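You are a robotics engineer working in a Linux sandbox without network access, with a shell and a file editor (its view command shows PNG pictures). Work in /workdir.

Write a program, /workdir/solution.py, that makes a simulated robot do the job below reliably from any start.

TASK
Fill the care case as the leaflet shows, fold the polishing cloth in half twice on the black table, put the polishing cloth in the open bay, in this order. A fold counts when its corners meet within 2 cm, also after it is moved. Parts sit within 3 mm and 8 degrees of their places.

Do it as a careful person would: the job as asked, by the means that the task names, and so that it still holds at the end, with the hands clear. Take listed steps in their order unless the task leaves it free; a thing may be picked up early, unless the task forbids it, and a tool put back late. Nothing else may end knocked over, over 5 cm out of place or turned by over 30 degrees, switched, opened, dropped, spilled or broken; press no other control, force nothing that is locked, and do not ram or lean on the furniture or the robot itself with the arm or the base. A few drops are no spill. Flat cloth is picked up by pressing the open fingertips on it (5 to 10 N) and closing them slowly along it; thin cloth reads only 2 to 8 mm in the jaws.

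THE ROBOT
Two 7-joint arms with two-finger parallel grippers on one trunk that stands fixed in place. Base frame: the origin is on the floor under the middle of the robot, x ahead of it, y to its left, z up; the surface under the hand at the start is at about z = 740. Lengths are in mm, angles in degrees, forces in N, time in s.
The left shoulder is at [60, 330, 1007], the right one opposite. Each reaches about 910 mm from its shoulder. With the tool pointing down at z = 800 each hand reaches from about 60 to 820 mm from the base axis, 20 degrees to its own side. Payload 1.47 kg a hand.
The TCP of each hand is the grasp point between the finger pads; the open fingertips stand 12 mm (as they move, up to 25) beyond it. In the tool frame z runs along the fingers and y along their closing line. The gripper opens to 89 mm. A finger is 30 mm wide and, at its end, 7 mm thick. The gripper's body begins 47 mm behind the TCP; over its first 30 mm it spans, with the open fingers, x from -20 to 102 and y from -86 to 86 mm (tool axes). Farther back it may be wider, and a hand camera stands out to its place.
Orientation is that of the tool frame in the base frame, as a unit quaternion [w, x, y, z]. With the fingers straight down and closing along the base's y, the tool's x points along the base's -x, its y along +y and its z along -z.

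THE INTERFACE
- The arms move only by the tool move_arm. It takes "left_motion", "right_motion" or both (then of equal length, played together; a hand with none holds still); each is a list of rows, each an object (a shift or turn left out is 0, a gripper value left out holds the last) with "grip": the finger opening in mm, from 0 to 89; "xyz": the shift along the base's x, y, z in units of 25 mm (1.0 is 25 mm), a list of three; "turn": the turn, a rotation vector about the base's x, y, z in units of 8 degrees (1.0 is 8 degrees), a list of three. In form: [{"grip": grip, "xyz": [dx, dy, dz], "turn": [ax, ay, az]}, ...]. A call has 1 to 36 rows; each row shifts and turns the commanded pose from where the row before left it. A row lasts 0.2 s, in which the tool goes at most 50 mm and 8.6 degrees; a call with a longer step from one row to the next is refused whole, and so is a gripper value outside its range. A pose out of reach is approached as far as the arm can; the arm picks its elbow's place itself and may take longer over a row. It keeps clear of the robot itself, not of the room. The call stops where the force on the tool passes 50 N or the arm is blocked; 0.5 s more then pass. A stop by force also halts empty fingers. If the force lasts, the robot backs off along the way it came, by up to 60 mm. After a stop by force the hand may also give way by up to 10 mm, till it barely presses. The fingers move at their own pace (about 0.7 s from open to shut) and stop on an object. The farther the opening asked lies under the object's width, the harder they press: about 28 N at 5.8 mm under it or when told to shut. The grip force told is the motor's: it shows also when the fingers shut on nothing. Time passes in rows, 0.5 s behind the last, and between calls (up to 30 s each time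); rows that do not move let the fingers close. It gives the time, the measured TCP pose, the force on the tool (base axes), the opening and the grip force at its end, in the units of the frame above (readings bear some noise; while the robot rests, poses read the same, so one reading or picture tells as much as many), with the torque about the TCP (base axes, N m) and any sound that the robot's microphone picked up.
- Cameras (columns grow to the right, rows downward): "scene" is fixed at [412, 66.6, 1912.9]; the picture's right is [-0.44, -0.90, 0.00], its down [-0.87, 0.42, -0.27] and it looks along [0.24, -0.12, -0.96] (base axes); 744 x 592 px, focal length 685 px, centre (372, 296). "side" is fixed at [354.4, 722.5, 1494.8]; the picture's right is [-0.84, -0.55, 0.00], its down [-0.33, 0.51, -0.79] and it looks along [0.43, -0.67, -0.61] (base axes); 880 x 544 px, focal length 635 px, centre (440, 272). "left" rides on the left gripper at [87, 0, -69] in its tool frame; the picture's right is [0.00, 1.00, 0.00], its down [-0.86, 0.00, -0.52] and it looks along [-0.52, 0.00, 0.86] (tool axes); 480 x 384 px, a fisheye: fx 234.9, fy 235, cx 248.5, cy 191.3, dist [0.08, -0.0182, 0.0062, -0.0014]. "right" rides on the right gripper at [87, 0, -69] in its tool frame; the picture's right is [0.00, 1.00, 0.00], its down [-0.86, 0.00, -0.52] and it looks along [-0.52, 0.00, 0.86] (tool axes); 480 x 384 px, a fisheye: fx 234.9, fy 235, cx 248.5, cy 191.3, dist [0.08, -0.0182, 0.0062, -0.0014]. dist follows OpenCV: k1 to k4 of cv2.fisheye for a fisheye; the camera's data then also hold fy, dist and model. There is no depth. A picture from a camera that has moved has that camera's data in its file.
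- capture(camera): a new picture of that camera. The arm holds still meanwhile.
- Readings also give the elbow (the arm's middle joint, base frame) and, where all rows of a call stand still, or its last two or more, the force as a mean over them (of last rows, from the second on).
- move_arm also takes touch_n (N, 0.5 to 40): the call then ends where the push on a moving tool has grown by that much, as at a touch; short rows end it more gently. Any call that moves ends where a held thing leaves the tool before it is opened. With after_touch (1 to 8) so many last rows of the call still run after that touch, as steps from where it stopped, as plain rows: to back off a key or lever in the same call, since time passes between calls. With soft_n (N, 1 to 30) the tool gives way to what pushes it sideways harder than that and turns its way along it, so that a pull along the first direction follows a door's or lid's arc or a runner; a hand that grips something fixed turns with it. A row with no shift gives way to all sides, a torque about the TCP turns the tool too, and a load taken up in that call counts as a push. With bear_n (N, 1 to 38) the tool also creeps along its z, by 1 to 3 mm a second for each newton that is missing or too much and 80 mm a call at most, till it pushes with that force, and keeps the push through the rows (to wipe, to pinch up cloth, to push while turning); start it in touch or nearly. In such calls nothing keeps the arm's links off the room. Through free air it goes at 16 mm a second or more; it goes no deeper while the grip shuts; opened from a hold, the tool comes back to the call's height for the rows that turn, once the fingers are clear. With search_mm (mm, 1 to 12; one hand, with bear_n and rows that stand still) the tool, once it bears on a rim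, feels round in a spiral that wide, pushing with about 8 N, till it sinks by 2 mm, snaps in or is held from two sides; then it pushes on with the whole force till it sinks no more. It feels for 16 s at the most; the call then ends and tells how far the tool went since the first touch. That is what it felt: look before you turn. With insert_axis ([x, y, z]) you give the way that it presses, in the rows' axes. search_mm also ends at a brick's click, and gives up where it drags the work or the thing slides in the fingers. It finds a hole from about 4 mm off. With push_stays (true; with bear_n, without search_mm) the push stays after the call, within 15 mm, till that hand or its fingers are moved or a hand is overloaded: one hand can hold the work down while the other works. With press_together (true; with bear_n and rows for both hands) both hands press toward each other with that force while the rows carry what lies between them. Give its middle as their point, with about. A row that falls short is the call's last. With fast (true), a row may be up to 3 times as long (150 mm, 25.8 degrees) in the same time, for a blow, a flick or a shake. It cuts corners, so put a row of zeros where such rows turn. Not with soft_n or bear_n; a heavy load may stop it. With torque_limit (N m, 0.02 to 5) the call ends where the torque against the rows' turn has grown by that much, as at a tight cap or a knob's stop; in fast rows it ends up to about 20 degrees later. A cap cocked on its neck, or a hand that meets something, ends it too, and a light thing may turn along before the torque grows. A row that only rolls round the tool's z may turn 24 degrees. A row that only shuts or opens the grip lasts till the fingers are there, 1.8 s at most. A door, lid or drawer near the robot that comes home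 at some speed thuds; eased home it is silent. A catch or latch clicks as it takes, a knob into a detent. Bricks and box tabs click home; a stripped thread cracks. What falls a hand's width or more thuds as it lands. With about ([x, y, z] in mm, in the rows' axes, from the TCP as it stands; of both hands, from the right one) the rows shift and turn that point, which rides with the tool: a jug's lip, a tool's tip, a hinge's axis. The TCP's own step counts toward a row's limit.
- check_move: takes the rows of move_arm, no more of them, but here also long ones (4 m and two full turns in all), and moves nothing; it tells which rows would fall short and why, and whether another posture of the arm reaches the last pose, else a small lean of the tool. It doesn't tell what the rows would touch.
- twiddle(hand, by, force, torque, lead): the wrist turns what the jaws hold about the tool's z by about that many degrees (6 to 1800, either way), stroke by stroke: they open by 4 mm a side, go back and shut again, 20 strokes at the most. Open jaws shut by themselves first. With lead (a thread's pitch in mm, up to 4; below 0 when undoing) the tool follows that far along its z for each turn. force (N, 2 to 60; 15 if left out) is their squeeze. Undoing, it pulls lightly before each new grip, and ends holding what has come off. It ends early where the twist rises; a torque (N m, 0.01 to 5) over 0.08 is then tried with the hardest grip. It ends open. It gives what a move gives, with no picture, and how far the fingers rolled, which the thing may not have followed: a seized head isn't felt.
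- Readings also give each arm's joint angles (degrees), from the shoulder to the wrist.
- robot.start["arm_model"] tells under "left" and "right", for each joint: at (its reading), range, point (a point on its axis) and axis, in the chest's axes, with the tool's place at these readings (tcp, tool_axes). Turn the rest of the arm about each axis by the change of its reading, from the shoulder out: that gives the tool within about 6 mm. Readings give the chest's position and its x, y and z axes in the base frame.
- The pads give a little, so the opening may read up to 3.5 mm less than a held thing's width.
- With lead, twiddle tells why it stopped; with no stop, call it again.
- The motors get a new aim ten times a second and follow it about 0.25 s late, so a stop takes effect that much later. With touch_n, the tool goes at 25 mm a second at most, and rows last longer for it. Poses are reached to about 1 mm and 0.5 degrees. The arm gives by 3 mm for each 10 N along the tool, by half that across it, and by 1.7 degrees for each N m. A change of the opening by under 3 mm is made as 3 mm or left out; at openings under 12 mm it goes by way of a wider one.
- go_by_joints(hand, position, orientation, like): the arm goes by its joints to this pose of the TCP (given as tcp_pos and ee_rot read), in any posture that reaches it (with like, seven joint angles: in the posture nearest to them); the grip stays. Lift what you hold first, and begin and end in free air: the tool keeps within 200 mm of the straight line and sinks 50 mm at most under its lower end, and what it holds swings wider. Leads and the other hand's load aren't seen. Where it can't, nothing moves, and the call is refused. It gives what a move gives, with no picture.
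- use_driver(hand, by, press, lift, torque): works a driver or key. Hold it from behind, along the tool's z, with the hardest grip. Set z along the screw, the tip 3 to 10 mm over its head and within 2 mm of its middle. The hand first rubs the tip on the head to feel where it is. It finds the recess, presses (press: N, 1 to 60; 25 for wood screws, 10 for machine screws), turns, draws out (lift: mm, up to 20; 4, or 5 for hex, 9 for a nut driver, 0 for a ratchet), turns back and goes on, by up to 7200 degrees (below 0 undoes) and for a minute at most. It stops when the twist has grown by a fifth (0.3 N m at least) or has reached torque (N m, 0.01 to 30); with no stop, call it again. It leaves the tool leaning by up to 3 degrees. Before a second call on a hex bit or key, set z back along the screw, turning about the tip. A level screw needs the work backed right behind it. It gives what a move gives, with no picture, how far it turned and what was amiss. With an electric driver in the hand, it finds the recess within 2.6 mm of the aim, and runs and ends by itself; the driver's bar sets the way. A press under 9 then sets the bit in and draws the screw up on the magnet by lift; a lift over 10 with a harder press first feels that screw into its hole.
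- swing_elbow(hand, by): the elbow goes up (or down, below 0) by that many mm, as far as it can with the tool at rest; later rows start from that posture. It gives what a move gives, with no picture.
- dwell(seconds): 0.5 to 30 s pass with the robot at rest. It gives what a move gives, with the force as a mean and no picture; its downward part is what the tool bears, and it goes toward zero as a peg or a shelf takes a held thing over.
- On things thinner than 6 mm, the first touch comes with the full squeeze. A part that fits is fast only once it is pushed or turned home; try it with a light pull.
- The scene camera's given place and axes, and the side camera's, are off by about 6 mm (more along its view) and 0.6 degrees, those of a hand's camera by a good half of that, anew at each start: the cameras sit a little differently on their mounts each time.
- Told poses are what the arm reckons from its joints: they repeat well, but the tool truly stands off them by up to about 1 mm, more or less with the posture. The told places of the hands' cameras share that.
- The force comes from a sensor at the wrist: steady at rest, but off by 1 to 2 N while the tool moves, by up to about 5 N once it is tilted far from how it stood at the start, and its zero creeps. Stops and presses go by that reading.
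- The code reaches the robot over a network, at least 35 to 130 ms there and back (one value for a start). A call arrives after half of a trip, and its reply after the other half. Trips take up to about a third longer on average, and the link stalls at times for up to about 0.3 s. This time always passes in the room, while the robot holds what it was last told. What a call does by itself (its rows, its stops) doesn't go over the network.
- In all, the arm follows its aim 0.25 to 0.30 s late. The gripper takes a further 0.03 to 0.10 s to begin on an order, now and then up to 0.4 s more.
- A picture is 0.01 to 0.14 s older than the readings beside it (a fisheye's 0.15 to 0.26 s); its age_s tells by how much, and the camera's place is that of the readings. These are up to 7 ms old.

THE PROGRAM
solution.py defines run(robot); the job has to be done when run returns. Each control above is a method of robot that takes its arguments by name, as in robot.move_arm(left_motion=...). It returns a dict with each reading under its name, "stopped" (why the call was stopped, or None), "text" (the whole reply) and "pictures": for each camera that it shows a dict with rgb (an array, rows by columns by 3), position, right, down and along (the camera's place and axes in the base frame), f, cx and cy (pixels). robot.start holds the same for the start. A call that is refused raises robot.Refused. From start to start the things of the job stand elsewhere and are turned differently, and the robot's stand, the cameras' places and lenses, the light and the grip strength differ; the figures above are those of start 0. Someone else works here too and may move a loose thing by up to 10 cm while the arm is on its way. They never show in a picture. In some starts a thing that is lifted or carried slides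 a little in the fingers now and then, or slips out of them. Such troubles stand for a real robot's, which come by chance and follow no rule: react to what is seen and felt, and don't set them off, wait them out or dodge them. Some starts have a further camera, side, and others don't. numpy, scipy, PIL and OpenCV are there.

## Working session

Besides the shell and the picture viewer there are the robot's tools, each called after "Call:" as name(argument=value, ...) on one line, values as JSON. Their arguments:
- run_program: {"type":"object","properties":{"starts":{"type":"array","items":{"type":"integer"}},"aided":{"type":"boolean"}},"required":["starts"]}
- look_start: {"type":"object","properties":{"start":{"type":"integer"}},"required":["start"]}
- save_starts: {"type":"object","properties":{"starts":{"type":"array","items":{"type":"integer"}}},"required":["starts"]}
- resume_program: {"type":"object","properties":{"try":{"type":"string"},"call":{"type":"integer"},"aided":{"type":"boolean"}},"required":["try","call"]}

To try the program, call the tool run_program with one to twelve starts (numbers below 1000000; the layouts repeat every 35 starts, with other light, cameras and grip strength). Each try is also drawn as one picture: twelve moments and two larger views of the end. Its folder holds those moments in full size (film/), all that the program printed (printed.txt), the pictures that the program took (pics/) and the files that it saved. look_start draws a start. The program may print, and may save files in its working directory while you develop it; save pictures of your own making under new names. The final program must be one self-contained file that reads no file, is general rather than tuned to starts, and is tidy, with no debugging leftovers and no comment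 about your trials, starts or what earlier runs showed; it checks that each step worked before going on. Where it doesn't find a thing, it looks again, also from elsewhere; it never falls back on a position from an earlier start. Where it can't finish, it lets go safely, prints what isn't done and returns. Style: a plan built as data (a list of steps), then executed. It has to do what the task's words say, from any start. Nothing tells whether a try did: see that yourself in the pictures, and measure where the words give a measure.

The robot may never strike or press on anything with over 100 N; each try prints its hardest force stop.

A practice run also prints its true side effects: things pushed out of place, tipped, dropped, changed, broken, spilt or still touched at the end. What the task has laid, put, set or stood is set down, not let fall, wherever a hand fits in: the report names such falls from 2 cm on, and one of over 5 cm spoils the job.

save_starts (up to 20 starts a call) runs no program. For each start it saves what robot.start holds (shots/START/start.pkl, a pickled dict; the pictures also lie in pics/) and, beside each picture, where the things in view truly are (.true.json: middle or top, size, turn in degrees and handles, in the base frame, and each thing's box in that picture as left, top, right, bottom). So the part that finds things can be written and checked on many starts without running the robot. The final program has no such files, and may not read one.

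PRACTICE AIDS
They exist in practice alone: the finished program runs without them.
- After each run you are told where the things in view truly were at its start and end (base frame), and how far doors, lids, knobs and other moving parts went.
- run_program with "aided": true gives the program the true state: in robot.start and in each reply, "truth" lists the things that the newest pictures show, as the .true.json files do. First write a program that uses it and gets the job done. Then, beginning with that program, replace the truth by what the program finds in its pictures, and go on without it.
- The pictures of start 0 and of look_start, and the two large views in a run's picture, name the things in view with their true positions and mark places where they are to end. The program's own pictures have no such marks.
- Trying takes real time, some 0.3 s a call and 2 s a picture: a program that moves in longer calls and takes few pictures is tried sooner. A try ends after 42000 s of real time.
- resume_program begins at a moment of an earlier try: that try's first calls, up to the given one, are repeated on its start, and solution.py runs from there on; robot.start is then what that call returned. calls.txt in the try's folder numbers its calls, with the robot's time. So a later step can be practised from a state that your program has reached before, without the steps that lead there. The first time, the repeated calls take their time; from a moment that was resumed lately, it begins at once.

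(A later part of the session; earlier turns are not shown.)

```bash
cd /workdir && for s in 12 8 26 17 9 0; do echo "== $s"; grep -v '^  ' runs/022_start$s/log.txt | cut -c1-230; done
```

```text
== 12
VAR [22.0, 1.15, 90.0, 75.0, 0.0]
SEEN [8, 210, 130, 241] 0.22 true [135, 65, 133, 134, 183, 70] open 0.22 top 809.0 t81 r206
CHOSE ['l:c1/37 c0.0- l0', 'r:c2/19 c0.0- l0', 'left']
TROUBLE open_out the fingers closed without the cloth
SEEN [50, 181, 114, 206] 0.18 true [100, 58, 99, 66, 150, 41] open 0.18 top 796.0 t127 r599
CHOSE ['l:c0/34 c0.0+ l0', 'r:c2/44 c0.0+ l0']
HANG 234 [4.4, 2.8]
SEEN [130, 252, 127, 176] 0.31 true [80, 242, 202, 94, 239, 43] open 0.31 top 793.0 t172 r1120
CHOSE ['l:c0/72 c0.0+ l0', 'r:c2/37 c0.0+ l0']
HANG 230 [3.2, 4.4]
SEEN [138, 286, 255, 193] 0.48 true [180, 246, 180, 73, 238, 133] open 0.48 top 772.0 t215 r1525
CHOSE ['l:c0/34 c0.0- l0', 'r:c1/41 c0.0- l0', 'left']
HANG 194 [3.6, 2.4]
SEEN [266, 231, 311, 221] 0.78 true [204, 316, 235, 217, 309, 368] open 0.78 top 770.0 t270 r2046
CHOSE ['l:c2/43 c0.0+ l6', 'r:c1/41 c0.0+ l0', 'left']
HANG 301 [2.4, 2.4]
SEEN [268, 305, 289, 303] 0.91 true [289, 305, 270, 304, 412, 414] open 0.91 top 767.0 t324 r2411
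SMOOTH 1
SEEN [289, 304, 291, 304] 0.96 true [292, 303, 293, 306, 424, 420] open 0.94 top 754.0 t345 r2495
SMOOTH -1
SEEN [293, 307, 292, 311] 1.0 true [293, 306, 294, 315, 429, 425] open 0.99 top 748.0 t366 r2598
SMOOTH 1
SEEN [293, 316, 292, 309] 1.0 true [292, 316, 296, 311, 434, 426] open 0.99 top 749.0 t388 r2692
FLAT after 8 true [292, 316, 296, 311, 434, 426] open 0.99 top 749.0 t388 r2692
SEEN [145, 319, 144, 314] 0.5 true [8, 317, 6, 315, 321, 311] open 0.51 top 752.0 t423 r2897
HALVED True true [8, 317, 6, 315, 321, 311] open 0.51 top 752.0 t423 r2897
PAIRS top-bottom [(-135, [-1, 4, 7]), (182, [1, 6, 2])]
SEEN [146, 318, 145, 314] 0.5 true [8, 317, 6, 315, 321, 311] open 0.51 top 752.0 t425 r2903
OVER False near 341.8 [[103, 178], [249, 183], [250, -138], [103, -136]] [[247, -139], [246, -135], [247, 182], [246, 176]]
SEEN [318, 142, 315, 143] 0.5 true [9, 314, 6, 313, 319, 308] open 0.5 top 752.0 t441 r2981
OVER False near 341.6 [[21, 71], [339, 74], [337, -72], [24, -75]] [[340, 70], [335, 69], [21, 69], [27, 69]]
SEEN [313, 142, 305, 135] 0.49 true [8, 315, 7, 312, 319, 308] open 0.51 top 752.0 t455 r3039
OVER False near 341.5 [[-17, 75], [298, 73], [296, -74], [-19, -72]] [[299, 69], [295, 68], [-20, 72], [-13, 73]]
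SEEN [310, 142, 303, 136] 0.49 true [8, 314, 7, 311, 318, 307] open 0.5 top 752.0 t468 r3096
OVER False near 341.3 [[-21, 75], [296, 73], [295, -73], [-14, -73]] [[297, 69], [293, 68], [-21, 71], [-14, 72]]
SEEN [311, 143, 296, 142] 0.49 true [9, 313, 7, 311, 318, 307] open 0.5 top 752.0 t480 r3141
OVER False near 341.6 [[-24, 76], [295, 70], [293, -76], [-11, -72]] [[295, 68], [290, 66], [-23, 72], [-16, 73]]
SEEN [310, 143, 282, 143] 0.48 true [8, 314, 7, 312, 319, 307] open 0.5 top 752.0 t494 r3197
OVER False near 341.5 [[-29, 84], [295, 62], [286, -85], [-1, -63]] [[297, 59], [292, 58], [-21, 80], [-14, 80]]
VAR [22.0, 1.35, 180.0, 35.0, 0.0]
SEEN [315, 144, 276, 142] 0.47 true [8, 314, 6, 312, 319, 308] open 0.5 top 752.0 t506 r3257
TIME
== 8
VAR [18.0, 1.6, 180.0, 75.0, 0.0]
SEEN [161, 228, 126, 143] 0.27 true [95, 151, 202, 149, 229, 87] open 0.26 top 798.0 t83 r205
CHOSE ['l:c3/44 c0.0- l0', 'r:c2/43 c0.0- l9', 'left']
TROUBLE open_out stopped in row 4 (left hand): the held thing left the tool; the commanded pose is now the measured one
SEEN [232, 112, 167, 197] 0.29 true [96, 145, 208, 174, 222, 108] open 0.29 top 793.0 t107 r309
CHOSE ['l:c0/19 c0.0+ l0', 'r:c2/41 c0.0+ l9']
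HANG 300 [5.9, 2.5]
SEEN [253, 59, 280, 277] 0.43 true [104, 302, 283, 241, 322, 140] open 0.43 top 788.0 t147 r684
CHOSE ['l:c3/42 c0.0- l0', 'r:c2/118 c0.0- l0', 'left']
HANG 160 [2.5, 1.9]
SEEN [311, 181, 289, 192] 0.64 true [200, 288, 161, 314, 361, 339] open 0.65 top 773.0 t204 r1200
CHOSE ['l:c0/43 c0.0- l0', 'r:c3/42 c0.0- l0', 'right']
HANG 292 [2.5, 2.8]
SEEN [230, 312, 271, 313] 0.85 true [191, 316, 273, 313, 362, 413] open 0.86 top 765.0 t257 r1623
CHOSE ['l:c1/43 c0.0+ l0', 'r:c2/42 c0.0+ l0']
TROUBLE open_out stopped in row 4 (right hand): the held thing left the tool; the commanded pose is now the measured one
SEEN [233, 302, 278, 314] 0.86 true [195, 306, 280, 311, 360, 412] open 0.86 top 762.0 t285 r1805
CHOSE ['l:c1/112 c0.0+ l0', 'r:c2/42 c0.0+ l0']
TROUBLE open_out stopped in row 4 (left hand): the held thing left the tool; the commanded pose is now the measured one
SEEN [229, 297, 262, 316] 0.82 true [203, 299, 264, 311, 363, 402] open 0.82 top 761.0 t314 r1982
CHOSE ['l:c0/9 c0.0- l0', 'r:c3/100 c0.0- l0']
HANG 221 [9.9, 1.9]
SEEN [208, 308, 287, 309] 0.85 true [165, 312, 290, 302, 333, 414] open 0.85 top 767.0 t356 r2277
CHOSE ['l:c1/42 c0.0+ l0', 'r:c2/43 c0.0+ l0']
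HANG 285 [2.5, 2.5]
SEEN [272, 309, 279, 313] 0.95 true [261, 310, 283, 316, 425, 404] open 0.95 top 756.0 t402 r2590
SMOOTH 1
SEEN [276, 312, 289, 310] 0.96 true [263, 313, 292, 314, 429, 407] open 0.96 top 755.0 t423 r2675
SMOOTH -1
SEEN [279, 313, 289, 315] 0.99 true [285, 311, 293, 318, 432, 422] open 0.99 top 753.0 t442 r2752
SMOOTH 1
SEEN [291, 314, 289, 313] 1.0 true [295, 316, 292, 317, 433, 429] open 1.0 top 747.0 t463 r2836
FLAT after 11 true [295, 316, 292, 317, 433, 429] open 1.0 top 747.0 t463 r2836
SEEN [144, 316, 143, 313] 0.5 true [4, 315, 3, 318, 319, 314] open 0.51 top 751.0 t499 r3063
HALVED True true [4, 315, 3, 318, 319, 314] open 0.51 top 751.0 t499 r3063
PAIRS top-bottom [(-4, [-1, -1, 3]), (311, [2, -4, 0])]
SEEN [144, 316, 145, 314] 0.5 true [4, 315, 3, 318, 319, 314] open 0.51 top 751.0 t501 r3068
OVER False near 391.7 [[93, 303], [239, 303], [241, -17], [94, -12]] [[237, 303], [239, 299], [236, -16], [237, -15]]
SEEN [314, 143, 312, 143] 0.49 true [3, 313, 2, 315, 316, 312] open 0.5 top 751.0 t517 r3150
OVER False near 392.0 [[23, 165], [341, 171], [336, 27], [24, 19]] [[23, 163], [26, 164], [339, 166], [338, 167]]
SEEN [306, 144, 313, 163] 0.5 true [5, 307, 4, 311, 311, 307] open 0.51 top 751.0 t531 r3228
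OVER False near 390.9 [[-21, 70], [298, 81], [302, -65], [-7, -75]] [[-15, 71], [-11, 72], [296, 78], [296, 80]]
SEEN [311, 143, 301, 150] 0.49 true [4, 312, 3, 315, 316, 311] open 0.51 top 751.0 t545 r3285
OVER True near 391.2 [[-17, 76], [300, 70], [295, -76], [-18, -69]] [[-17, 74], [-13, 74], [299, 66], [298, 67]]
PAIRS top-bottom [(78, [1, -1, 3]), (86, [4, 0, 2])]
CLAMP lean 32.0 [2.8, 2.8] [90, -90] [[-13, 72, 22], [-12, 73, 22], [293, 63, 5], [293, 65, 1]]
FAR [[597.2, 77.4], [585.6, -66.4]] [[435.0, 85.0, 904.0], [436.0, 85.0, 903.0], [593.0, 75.0, 744.0], [592.0, 76.0, 741.0]] [436, 75, 888]
SEEN [159, 142, 153, 147] 0.25 true [5, 5, 4, 5, 2, 8] open 0.26 top 755.0 t582 r3534
QUARTERED True true [5, 5, 4, 5, 2, 8] open 0.26 top 755.0 t582 r3534
Q rel [[0, 0, 2], [4, -2, 1], [-2, 0, 0], [-2, 2, -3]] max 8
SEEN [160, 142, 155, 147] 0.25 true [5, 5, 4, 5, 2, 8] open 0.26 top 755.0 t593 r3556
OVER False near 390.8 [[46, 75], [209, 62], [191, -82], [38, -75]] [[203, 62], [207, 60], [202, 62], [202, 64]]
SEEN [141, 154, 148, 159] 0.25 true [5, 5, 3, 5, 3, 7] open 0.26 top 756.0 t608 r3655
OVER False near 391.2 [[35, 105], [179, 105], [192, -48], [43, -58]] [[36, 98], [37, 103], [36, 98], [34, 98]]
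SEEN [154, 148, 159, 141] 0.25 true [6, 5, 3, 5, 3, 7] open 0.27 top 755.0 t625 r3751
OVER False near 391.1 [[38, 97], [192, 106], [199, -43], [36, -48]] [[43, -48], [37, -46], [42, -47], [42, -49]]
TIME
== 26
VAR [22.0, 1.6, 90.0, 45.0, 1.0]
SEEN [18, 263, 123, 269] 0.29 true [99, 160, 220, 183, 251, 125] open 0.3 top 792.0 t99 r259
CHOSE ['l:c3/44 c0.5- l0', 'r:c2/40 c0.0- l0', 'left']
HANG 222 [2.4, 2.4]
SEEN [309, 287, 249, 291] 0.9 true [290, 263, 283, 310, 404, 405] open 0.91 top 766.0 t163 r717
SMOOTH -1
SEEN [312, 287, 281, 288] 0.94 true [289, 283, 290, 316, 417, 416] open 0.94 top 756.0 t182 r794
SMOOTH 1
SEEN [313, 296, 310, 283] 0.99 true [297, 312, 286, 315, 431, 426] open 0.99 top 748.0 t202 r878
SMOOTH -1
SEEN [312, 292, 313, 290] 0.99 true [296, 315, 291, 315, 435, 427] open 1.0 top 746.0 t221 r993
FLAT after 4 true [296, 315, 291, 315, 435, 427] open 1.0 top 746.0 t221 r993
SEEN [157, 296, 156, 294] 0.51 true [296, 3, 293, 6, 298, 291] open 0.52 top 751.0 t261 r1313
HALVED True true [296, 3, 293, 6, 298, 291] open 0.52 top 751.0 t261 r1313
PAIRS top-bottom [(-125, [1, 2, 2]), (171, [2, 5, 3])]
SEEN [156, 298, 155, 294] 0.51 true [296, 3, 293, 6, 298, 291] open 0.52 top 751.0 t263 r1318
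OVER False near 392.2 [[102, 169], [261, 173], [258, -129], [100, -127]] [[257, 171], [256, -125], [255, -127], [255, 166]]
SEEN [294, 156, 292, 155] 0.51 true [294, 4, 291, 7, 297, 288] open 0.52 top 748.0 t279 r1406
OVER False near 393.2 [[21, 72], [322, 84], [325, -73], [30, -85]] [[21, 69], [315, 83], [318, 82], [27, 68]]
SEEN [293, 154, 293, 161] 0.51 true [294, 4, 291, 7, 297, 288] open 0.51 top 747.0 t293 r1468
OVER False near 393.3 [[-17, 81], [280, 78], [278, -78], [-20, -78]] [[-20, 77], [274, 78], [277, 76], [-14, 75]]
SEEN [291, 154, 292, 160] 0.51 true [294, 4, 291, 7, 297, 288] open 0.5 top 747.0 t306 r1519
OVER True near 393.2 [[-19, 81], [279, 78], [277, -78], [-21, -79]] [[-21, 77], [273, 78], [276, 76], [-15, 74]]
PAIRS top-bottom [(77, [-6, 3, 2]), (78, [-3, 2, 2])]
CLAMP lean 32.0 [2.8, 2.8] [90, -90] [[-16, 74, 30], [265, 79, 3], [268, 78, 1], [-14, 72, 23]]
FAR [[589.3, 78.8], [589.0, -80.0]] [[441.0, 75.0, 898.0], [583.0, 79.0, 743.0], [586.0, 77.0, 741.0], [441.0, 73.0, 892.0]] [443, 64, 875]
SEEN [146, 154, 143, 156] 0.25 true [13, 3, 9, 11, 11, 10] open 0.26 top 764.0 t343 r1802
QUARTERED True true [13, 3, 9, 11, 11, 10] open 0.26 top 764.0 t343 r1802
Q rel [[8, -2, -1], [-4, 4, 0], [-2, 3, -2], [-2, -5, 3]] max 13
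SEEN [144, 154, 143, 158] 0.25 true [13, 3, 9, 11, 11, 10] open 0.26 top 764.0 t354 r1828
OVER False near 393.0 [[49, 79], [198, 80], [191, -78], [47, -78]] [[195, 76], [183, 82], [185, 81], [185, 73]]
SEEN [153, 145, 156, 145] 0.25 true [13, 4, 9, 11, 10, 9] open 0.26 top 764.0 t369 r1947
OVER False near 392.9 [[29, 71], [187, 77], [197, -69], [40, -78]] [[32, 69], [27, 57], [28, 60], [35, 59]]
SEEN [152, 142, 161, 142] 0.25 true [13, 7, 11, 10, 10, 9] open 0.26 top 764.0 t382 r2006
OVER False near 392.8 [[-15, 77], [139, 71], [139, -75], [-20, -72]] [[-15, 75], [-21, 64], [-18, 67], [-13, 66]]
SEEN [152, 143, 159, 145] 0.25 true [14, 9, 13, 11, 12, 9] open 0.26 top 764.0 t394 r2052
OVER True near 392.9 [[-18, 74], [135, 72], [139, -74], [-21, -75]] [[-19, 72], [-25, 60], [-21, 64], [-18, 62]]
SLID rel [[2, 8, 2], [-4, -4, 0], [0, 0, -7], [3, -2, 6]] max 14
CLAMP lean 32.0 [4.4] [-90] [[-13, 72, 30], [-19, 60, 29], [-19, 62, 25], [-14, 61, 31]]
SEEN [145, 166, 154, 154] 0.27 true [11, 19, 20, 9, 20, 4] open 0.26 top 772.0 t432 r2303
INBAY True true [11, 19, 20, 9, 20, 4] open 0.26 top 772.0 t432 r2303
B rel [[-7, 0, 4], [3, -5, 2], [2, 6, -12], [2, -2, 6]] max 20
VAR [22.0, 1.35, 180.0, 45.0, 0.0]
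SEEN [151, 169, 155, 153] 0.29 true [11, 19, 20, 9, 20, 4] open 0.26 top 772.0 t434 r2310
FETCH
SEEN [76, 229, 140, 177] 0.31 true [97, 63, 161, 44, 122, 124] open 0.31 top 779.0 t460 r2502
CHOSE ['l:c3/52 c0.0+ l0', 'r:c1/68 c0.0+ l0', 'left']
HANG 259 [2.4, 3.2]
SEEN [229, 295, 153, 232] 0.57 true [235, 35, 282, 173, 225, 269] open 0.58 top 762.0 t529 r3022
TIME
== 17
VAR [22.0, 1.15, 180.0, 45.0, 1.0]
SEEN [56, 237, 113, 262] 0.28 true [133, 140, 179, 132, 265, 55] open 0.28 top 805.0 t67 r172
CHOSE ['l:c0/41 c0.0+ l0', 'r:c2/42 c0.0+ l0']
HANG 311 [2.8, 3.2]
SEEN [197, 341, 174, 144] 0.4 true [250, 291, 255, 258, 350, 39] open 0.42 top 781.0 t113 r562
CHOSE ['l:c0/44 c0.0- l0', 'r:c3/27 c0.0- l0', 'left']
HANG 240 [2.3, 3.7]
SEEN [276, 382, 264, 35] 0.43 true [281, 303, 264, 274, 394, 42] open 0.46 top 779.0 t165 r1014
CHOSE ['l:c2/49 c0.0+ l0', 'r:c3/28 c0.0+ l0', 'left']
HANG 254 [2.3, 2.8]
SEEN [199, 283, 281, 246] 0.64 true [282, 285, 217, 190, 368, 303] open 0.65 top 773.0 t221 r1515
CHOSE ['l:c3/48 c0.0- l0', 'r:c0/41 c0.0- l0']
HANG 233 [7.1, 2.3]
SEEN [278, 262, 248, 241] 0.72 true [240, 215, 267, 224, 328, 341] open 0.72 top 780.0 t265 r1885
CHOSE ['l:c2/46 c0.0+ l0', 'r:c1/39 c0.0+ l6']
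HANG 233 [4.8, 2.3]
SEEN [278, 258, 277, 263] 0.81 true [274, 215, 277, 220, 351, 351] open 0.82 top 757.0 t307 r2212
CHOSE ['l:c3/45 c0.0- l0', 'r:c0/39 c0.0- l0']
HANG 228 [3.9, 2.3]
SEEN [278, 261, 290, 248] 0.81 true [290, 217, 272, 210, 364, 341] open 0.82 top 763.0 t349 r2525
CHOSE ['l:c2/48 c0.0+ l0', 'r:c1/40 c0.0+ l12']
HANG 234 [3.9, 2.3]
SEEN [273, 261, 277, 263] 0.8 true [277, 215, 268, 216, 353, 342] open 0.8 top 756.0 t391 r2839
CHOSE ['l:c3/47 c0.0- l0', 'r:c0/40 c0.0- l0']
HANG 231 [4.4, 2.8]
SEEN [291, 262, 279, 264] 0.83 true [277, 217, 281, 220, 358, 351] open 0.83 top 759.0 t433 r3157
TIME
== 9
VAR [18.0, 1.35, 90.0, 35.0, 0.0]
SEEN [123, 178, 97, 141] 0.19 true [119, 101, 174, 79, 197, 80] open 0.19 top 827.0 t109 r282
CHOSE ['l:c0/34 c0.0+ l0', 'r:c2/40 c0.0+ l6']
HANG 276 [6.8, 2.3]
SEEN [42, 308, 22, 310] 0.26 true [67, 219, 195, 107, 285, 48] open 0.26 top 792.0 t156 r764
CHOSE ['l:c1/15 c0.0- l0', 'r:c2/43 c0.0- l21', 'left']
HANG 216 [7.6, 3.4]
SEEN [164, 302, 267, 261] 0.69 true [132, 268, 266, 304, 366, 310] open 0.68 top 781.0 t208 r1252
CHOSE ['l:c3/42 c0.0+ l0', 'r:c2/61 c0.0+ l0', 'left']
HANG 219 [2.3, 2.7]
SEEN [266, 279, 214, 286] 0.74 true [285, 203, 286, 255, 360, 370] open 0.75 top 773.0 t268 r1735
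CHOSE ['l:c0/40 c0.0- l0', 'r:c1/42 c0.0- l0']
HANG 250 [2.3, 2.3]
SEEN [283, 292, 304, 272] 0.91 true [276, 306, 289, 289, 414, 406] open 0.9 top 761.0 t309 r2055
SMOOTH -1
SEEN [308, 290, 307, 270] 0.92 true [268, 307, 288, 310, 423, 408] open 0.92 top 768.0 t329 r2146
SMOOTH 1
SEEN [312, 295, 311, 278] 0.98 true [279, 312, 297, 315, 431, 421] open 0.98 top 753.0 t351 r2245
SMOOTH -1
SEEN [312, 294, 312, 288] 1.0 true [291, 313, 295, 316, 435, 425] open 1.0 top 748.0 t369 r2318
FLAT after 7 true [291, 313, 295, 316, 435, 425] open 1.0 top 748.0 t369 r2318
SEEN [155, 298, 157, 296] 0.51 true [293, 7, 296, 4, 300, 289] open 0.51 top 749.0 t406 r2537
HALVED True true [293, 7, 296, 4, 300, 289] open 0.51 top 749.0 t406 r2537
PAIRS top-bottom [(26, [1, -7, 1]), (322, [2, -4, 0])]
SEEN [155, 298, 156, 298] 0.51 true [293, 7, 296, 4, 300, 289] open 0.51 top 749.0 t407 r2543
OVER False near 442.0 [[91, 291], [249, 292], [253, -7], [95, -8]] [[247, 291], [251, -2], [252, -9], [249, 287]]
SEEN [279, 156, 177, 152] 0.41 true [273, 7, 277, 3, 280, 271] open 0.42 top 776.0 t422 r2636
OVER False near 442.3 [[82, 210], [304, 17], [163, -56], [18, 65]] [[74, 190], [279, 9], [283, 4], [76, 188]]
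SEEN [277, 135, 197, 155] 0.42 true [274, 7, 277, 5, 281, 270] open 0.42 top 772.0 t436 r2710
OVER False near 441.8 [[-8, 118], [272, 27], [168, -102], [-13, -37]] [[-10, 95], [251, 11], [257, 8], [-6, 94]]
SEEN [278, 142, 191, 157] 0.42 true [276, 7, 279, 3, 282, 272] open 0.42 top 771.0 t449 r2766
OVER False near 441.6 [[-12, 113], [272, 30], [170, -100], [-13, -41]] [[-13, 90], [251, 11], [257, 8], [-10, 89]]
SEEN [279, 138, 191, 156] 0.42 true [275, 7, 279, 3, 282, 272] open 0.42 top 771.0 t462 r2821
OVER False near 441.8 [[-11, 113], [272, 29], [169, -101], [-13, -39]] [[-13, 90], [251, 12], [257, 8], [-10, 89]]
SEEN [279, 136, 193, 152] 0.41 true [275, 7, 279, 3, 282, 272] open 0.42 top 772.0 t476 r2875
OVER False near 441.7 [[-11, 112], [272, 29], [169, -101], [-13, -40]] [[-13, 90], [251, 12], [257, 8], [-10, 89]]
VAR [22.0, 1.6, 180.0, 75.0, 1.0]
SEEN [280, 142, 192, 153] 0.42 true [275, 7, 279, 3, 282, 272] open 0.42 top 772.0 t489 r2927
CHOSE ['l:c3/37 c0.0- l0', 'r:c3/139 c0.0- l0']
HANG 118 [4.2, 4.6]
TROUBLE open_out an arm fell short of its aim
SEEN [168, 148, 150, 155] 0.28 true [40, 18, 42, 17, 26, 57] open 0.29 top 772.0 t526 r3222
TIME
== 0
clear groove brush stopped in row 12 (left hand): the force on the tool passed its limit at 58 N (the readings are from after the stop); the commanded pose is now the measured one
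VAR [22.0, 1.35, 180.0, 35.0, 0.0]
SEEN [122, 219, 90, 177] 0.23 true [110, 154, 219, 88, 249, 67] open 0.24 top 798.0 t86 r219
CHOSE ['l:c0/42 c0.0- l0', 'r:c1/23 c0.5- l6', 'left']
HANG 116 [4.8, 2.7]
SEEN [250, 76, 272, 195] 0.45 true [156, 157, 244, 117, 293, 168] open 0.46 top 788.0 t146 r824
CHOSE ['l:c1/39 c0.0+ l0', 'r:c2/35 c0.6+ l15']
HANG 235 [2.4, 2.0]
SEEN [293, 278, 280, 311] 0.94 true [296, 267, 283, 314, 395, 424] open 0.94 top 757.0 t186 r1252
SMOOTH 1
SEEN [292, 295, 287, 310] 0.97 true [294, 284, 290, 313, 407, 428] open 0.98 top 756.0 t206 r1335
SMOOTH -1
SEEN [293, 295, 291, 314] 0.98 true [296, 282, 293, 316, 407, 431] open 0.99 top 755.0 t225 r1413
SMOOTH 1
SEEN [292, 297, 288, 311] 0.98 true [295, 285, 291, 315, 408, 430] open 0.98 top 755.0 t245 r1491
CHOSE ['l:c1/41 c0.0+ l3', 'r:c2/37 c0.0+ l0']
HANG 267 [2.7, 2.7]
SEEN [290, 294, 281, 315] 0.97 true [293, 299, 269, 315, 407, 426] open 0.98 top 756.0 t286 r1820
SMOOTH 1
SEEN [292, 294, 290, 312] 0.98 true [295, 302, 277, 315, 411, 431] open 0.99 top 755.0 t307 r1912
SMOOTH -1
SEEN [292, 304, 291, 315] 0.99 true [296, 307, 286, 317, 422, 432] open 1.0 top 757.0 t326 r1985
SMOOTH 1
SEEN [292, 313, 292, 310] 1.0 true [295, 313, 294, 313, 430, 431] open 1.0 top 746.0 t346 r2060
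FLAT after 9 true [295, 313, 294, 313, 430, 431] open 1.0 top 746.0 t346 r2060
SEEN [133, 311, 146, 314] 0.5 true [7, 313, 8, 318, 317, 314] open 0.52 top 755.0 t383 r2305
HALVED True true [7, 313, 8, 318, 317, 314] open 0.52 top 755.0 t383 r2305
PAIRS top-bottom [(-122, [-2, 1, 8]), (191, [6, -4, 1])]
SEEN [133, 311, 145, 317] 0.5 true [7, 313, 8, 318, 317, 314] open 0.52 top 755.0 t385 r2310
OVER False near 443.1 [[96, 192], [241, 196], [242, -121], [95, -125]] [[233, 195], [239, 191], [238, -122], [240, -123]]
SEEN [310, 144, 312, 134] 0.49 true [7, 310, 8, 314, 313, 311] open 0.5 top 755.0 t400 r2393
OVER False near 443.1 [[19, 67], [334, 77], [339, -68], [26, -76]] [[19, 61], [22, 67], [332, 73], [333, 75]]
SEEN [310, 144, 310, 144] 0.49 true [8, 310, 8, 314, 313, 311] open 0.51 top 755.0 t414 r2444
OVER False near 442.9 [[-14, 75], [296, 71], [297, -74], [-17, -70]] [[-19, 69], [-16, 74], [294, 68], [295, 70]]
SEEN [308, 144, 315, 139] 0.49 true [9, 309, 8, 313, 312, 310] open 0.51 top 756.0 t427 r2491
OVER False near 443.1 [[-17, 73], [290, 73], [293, -73], [-22, -73]] [[-23, 67], [-20, 73], [289, 70], [290, 72]]
SEEN [308, 143, 320, 149] 0.49 true [8, 309, 8, 313, 312, 310] open 0.51 top 756.0 t440 r2552
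OVER True near 442.9 [[-18, 72], [290, 75], [293, -71], [-22, -73]] [[-24, 66], [-21, 71], [288, 71], [289, 73]]
PAIRS top-bottom [(71, [-1, -2, 8]), (71, [3, 5, 6])]
CLAMP lean 32.0 [2.4, 2.7] [90, -90] [[-18, 62, 29], [-20, 63, 34], [281, 71, 8], [283, 73, 1]]
FAR [[625.8, 72.1], [630.4, -74.0]] [[470.0, 62.0, 908.0], [471.0, 63.0, 912.0], [625.0, 69.0, 748.0], [628.0, 70.0, 741.0]] [473, 59, 882]
SEEN [158, 141, 154, 145] 0.25 true [9, 8, 4, 9, 6, 7] open 0.26 top 767.0 t480 r2804
QUARTERED True true [9, 8, 4, 9, 6, 7] open 0.26 top 767.0 t480 r2804
Q rel [[-2, -2, 5], [5, 0, -1], [-3, 2, 0], [-1, 2, -3]] max 9
SEEN [157, 142, 154, 148] 0.25 true [9, 8, 4, 9, 6, 7] open 0.26 top 767.0 t492 r2830
OVER False near 442.7 [[31, 75], [192, 69], [182, -76], [28, -72]] [[184, 66], [191, 68], [183, 70], [185, 70]]
SEEN [141, 153, 147, 159] 0.25 true [9, 8, 4, 9, 6, 6] open 0.27 top 767.0 t507 r2912
OVER False near 442.7 [[36, 80], [182, 81], [191, -71], [44, -82]] [[38, 72], [36, 79], [35, 71], [35, 73]]
SEEN [153, 146, 159, 143] 0.25 true [9, 7, 4, 9, 5, 6] open 0.26 top 766.0 t525 r3005
OVER False near 442.8 [[32, 69], [185, 79], [198, -68], [36, -76]] [[42, -75], [35, -77], [42, -77], [40, -78]]
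SEEN [151, 145, 159, 142] 0.25 true [10, 6, 4, 11, 7, 6] open 0.26 top 765.0 t536 r3075
OVER True near 442.2 [[-21, 70], [134, 78], [143, -70], [-18, -75]] [[-12, -74], [-18, -75], [-12, -76], [-13, -76]]
SLID rel [[2, 1, 6], [-4, 0, -2], [2, -1, 0], [1, -1, -4]] max 11
CLAMP lean 32.0 [8.2] [-90] [[-14, -72, 26], [-17, -74, 28], [-14, -75, 20], [-19, -75, 12]]
SEEN [157, 157, 161, 146] 0.27 true [4, 5, 5, 8, 5, 5] open 0.26 top 776.0 t580 r3345
INBAY True true [4, 5, 5, 8, 5, 5] open 0.26 top 776.0 t580 r3345
B rel [[1, 2, 4], [-2, 0, 1], [2, -2, 0], [0, 0, -4]] max 8
VAR [18.0, 1.35, 90.0, 35.0, 1.0]
SEEN [160, 159, 166, 152] 0.29 true [4, 5, 5, 8, 5, 5] open 0.26 top 776.0 t583 r3350
TIME
```

```bash
cd /workdir
for s in 20 6; do grep -B8 -A3 'TROUBLE stow' runs/022_start$s/log.txt | cut -c1-420; done; cat tools/v5.py tools/v6.py tools/v4.py
```

```text
  pic 39 right survey
SEEN [153, 141, 158, 147] 0.25 true [13, 9, 16, 16, 9, 8] open 0.26 top 763.0 t400 r2118
OVER True near 291.5 [[-16, 75], [136, 72], [142, -72], [-16, -75]] [[-17, 75], [-17, 62], [-16, 70], [-17, 59]]
SLID rel [[0, 8, 2], [0, -4, -2], [1, 4, -6], [0, -8, 6]] max 16
  [404.6 r2128] profile l [399.9,211.2,804.8] y90 l42 F[0.9,0.2,0.5] g88.9 J[-77,11,77,151,54,40,44]  [[274, 75, 743], [274, 62, 740], [275, 70, 736], [274, 59, 747]] 0.26
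  pic 40 left slid
  [409.5 r2140] clamp r [316.7,-0.7,887.4] y-90 l12 F[0.0,-0.6,-0.5] g88.9 J[-93,9,149,141,-22,42,162]  [[274, 75, 743], [274, 62, 740], [275, 70, 736], [274, 59, 747]] 0.26
  [411.6 r2145] clamp r [305.5,-1.0,827.9] y-90 l18 F[0.1,-0.8,-0.6] g88.9 J[-93,2,150,147,-34,28,176] right hand out of reach, approached as far as the arm can: row 3 (row 3: joint 3, 7 at its end (1 is at the shoulder); short by 9.0 mm and 1.0 degrees) [[274, 75, 743], [274, 62, 740], [275, 70, 736], [274, 59, 747]] 0.26
TROUBLE stow an arm fell short of its aim
  [413.1 r2149] rise l [400.2,211.8,881.4] y90 l42 F[0.9,0.2,0.4] g88.9 J[-70,-24,64,148,67,75,42] r [305.9,-0.3,888.2] y-90 l18 F[-0.2,-0.7,-0.8] g88.9 J[-91,11,150,144,-33,41,173]  [[274, 75, 743], [274, 62, 740], [275, 70, 736], [274, 59, 747]] 0.26
  [414.7 r2153] away l [399.9,271.7,991.7] y90 l42 F[0.9,0.1,0.4] g88.9 J[-71,-30,46,137,55,95,46]  [[274, 75, 743], [274, 62, 740], [275, 70, 736], [274, 59, 747]] 0.26
  [416.0 r2156] rise l [399.9,271.3,991.4] y90 l42 F[0.9,0.0,0.7] g88.9 J[-71,-30,46,137,55,95,46] r [305.6,-0.7,924.0] y-90 l18 F[0.0,-0.4,-0.6] g88.9 J[-89,16,150,142,-32,48,172]  [[274, 75, 743], [274, 62, 740], [275, 70, 736], [274, 59, 747]] 0.26
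  pic 38 right survey
SEEN [136, 157, 165, 180] 0.25 true [5, 4, 13, 9, 8, 11] open 0.27 top 755.0 t394 r2091
OVER True near 340.2 [[-18, 79], [121, 81], [127, -68], [-22, -95]] [[-20, -75], [-17, -77], [-18, -80], [-13, -77]]
SLID rel [[-3, 2, 1], [0, 0, -3], [-1, -3, -5], [4, 0, 7]] max 13
  [397.8 r2101] profile l [399.9,207.8,805.8] y90 l42 F[0.0,0.1,0.2] g88.7 J[-56,5,56,150,60,46,40]  [[320, -75, 741], [323, -77, 737], [322, -80, 735], [327, -77, 747]] 0.27
  pic 39 left slid
  [402.6 r2112] clamp r [365.2,-19.3,886.5] y-90 l12 F[0.4,0.1,-0.2] g88.7 J[-102,6,150,139,-18,40,152]  [[320, -75, 741], [323, -77, 737], [322, -80, 735], [327, -77, 747]] 0.27
  [403.9 r2115] clamp r [351.7,-19.9,850.4] y-90 l23 F[0.1,0.3,0.0] g88.7 J[-124,4,174,147,-41,28,176] right hand out of reach, approached as far as the arm can: row 3 (row 3: joint 3, 7 at its end (1 is at the shoulder); short by 24.0 mm and 7.0 degrees) [[320, -75, 741], [323, -77, 737], [322, -80, 735], [327, -77, 747]] 0.27
TROUBLE stow an arm fell short of its aim
  [405.4 r2119] rise l [400.2,208.3,883.0] y90 l42 F[-0.2,0.3,0.2] g88.7 J[-57,-18,53,148,63,68,45] r [351.8,-19.5,887.5] y-90 l23 F[-0.3,0.2,-0.5] g88.7 J[-114,9,167,145,-36,35,171]  [[320, -75, 741], [323, -77, 737], [322, -80, 735], [327, -77, 747]] 0.27
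  [407.0 r2123] away l [399.5,268.5,993.0] y90 l42 F[-0.1,0.2,0.3] g88.7 J[-60,-26,38,138,52,91,50]  [[320, -75, 741], [323, -77, 737], [322, -80, 735], [327, -77, 747]] 0.27
  [408.2 r2126] rise l [399.7,268.2,992.8] y90 l42 F[-0.2,0.1,0.3] g88.7 J[-60,-26,38,138,52,91,50] r [351.9,-19.5,923.3] y-90 l23 F[-0.1,0.2,-0.2] g88.7 J[-105,14,159,143,-36,42,169]  [[320, -75, 741], [323, -77, 737], [322, -80, 735], [327, -77, 747]] 0.27
from common import *
import sys
S=src()
n=int(sys.argv[1]); ims=[]; half=int(os.environ.get('HALF',130)); cell=float(os.environ.get('CELL',.6))
for a in sys.argv[2:]:
    s,ks=a.split(':'); O={o['k']:o for o in obs(f'{n:03d}_start{s}')}
    for k in ks.split(','): ims.append(top(S,O[int(k)],half,cell,746))
save('a.png',tile(ims,int(os.environ.get('N',4))))
from common import *
import sys
S=src()
n=int(sys.argv[1]); ims=[]
for s in sys.argv[2:]:
    s,*k=s.split(':')
    O=[o for o in obs(f'{n:03d}_start{s}') if o['tag'] in('survey','take_second') and o['cam']=='right']
    a,b=(map(int,k[0].split('-')) if k else (0,12))
    ims+=[top(S,o,235,1.5,743) for o in O[a:b]]
save('a.png',tile(ims,6))
from common import *
import sys
S=src()
n=int(sys.argv[1]); ims=[]
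for r in runs(n):
    for o in obs(r):
        if o['cam']=='left' and o['tag'] in ('halved','quartered','watch') and (len(sys.argv)<3 or r.split('start')[1] in sys.argv[2:]):
            im=o['pic']['rgb'][::-1,::-1][70:290,60:420]
            ims.append(label(((zoom(im,1.3)/255.)**.7*255).astype(np.uint8),f"{r.split('start')[1]}:{o['k']} {o['tag']}"))
print(len(ims)); save('a.png',tile(ims,4))
```

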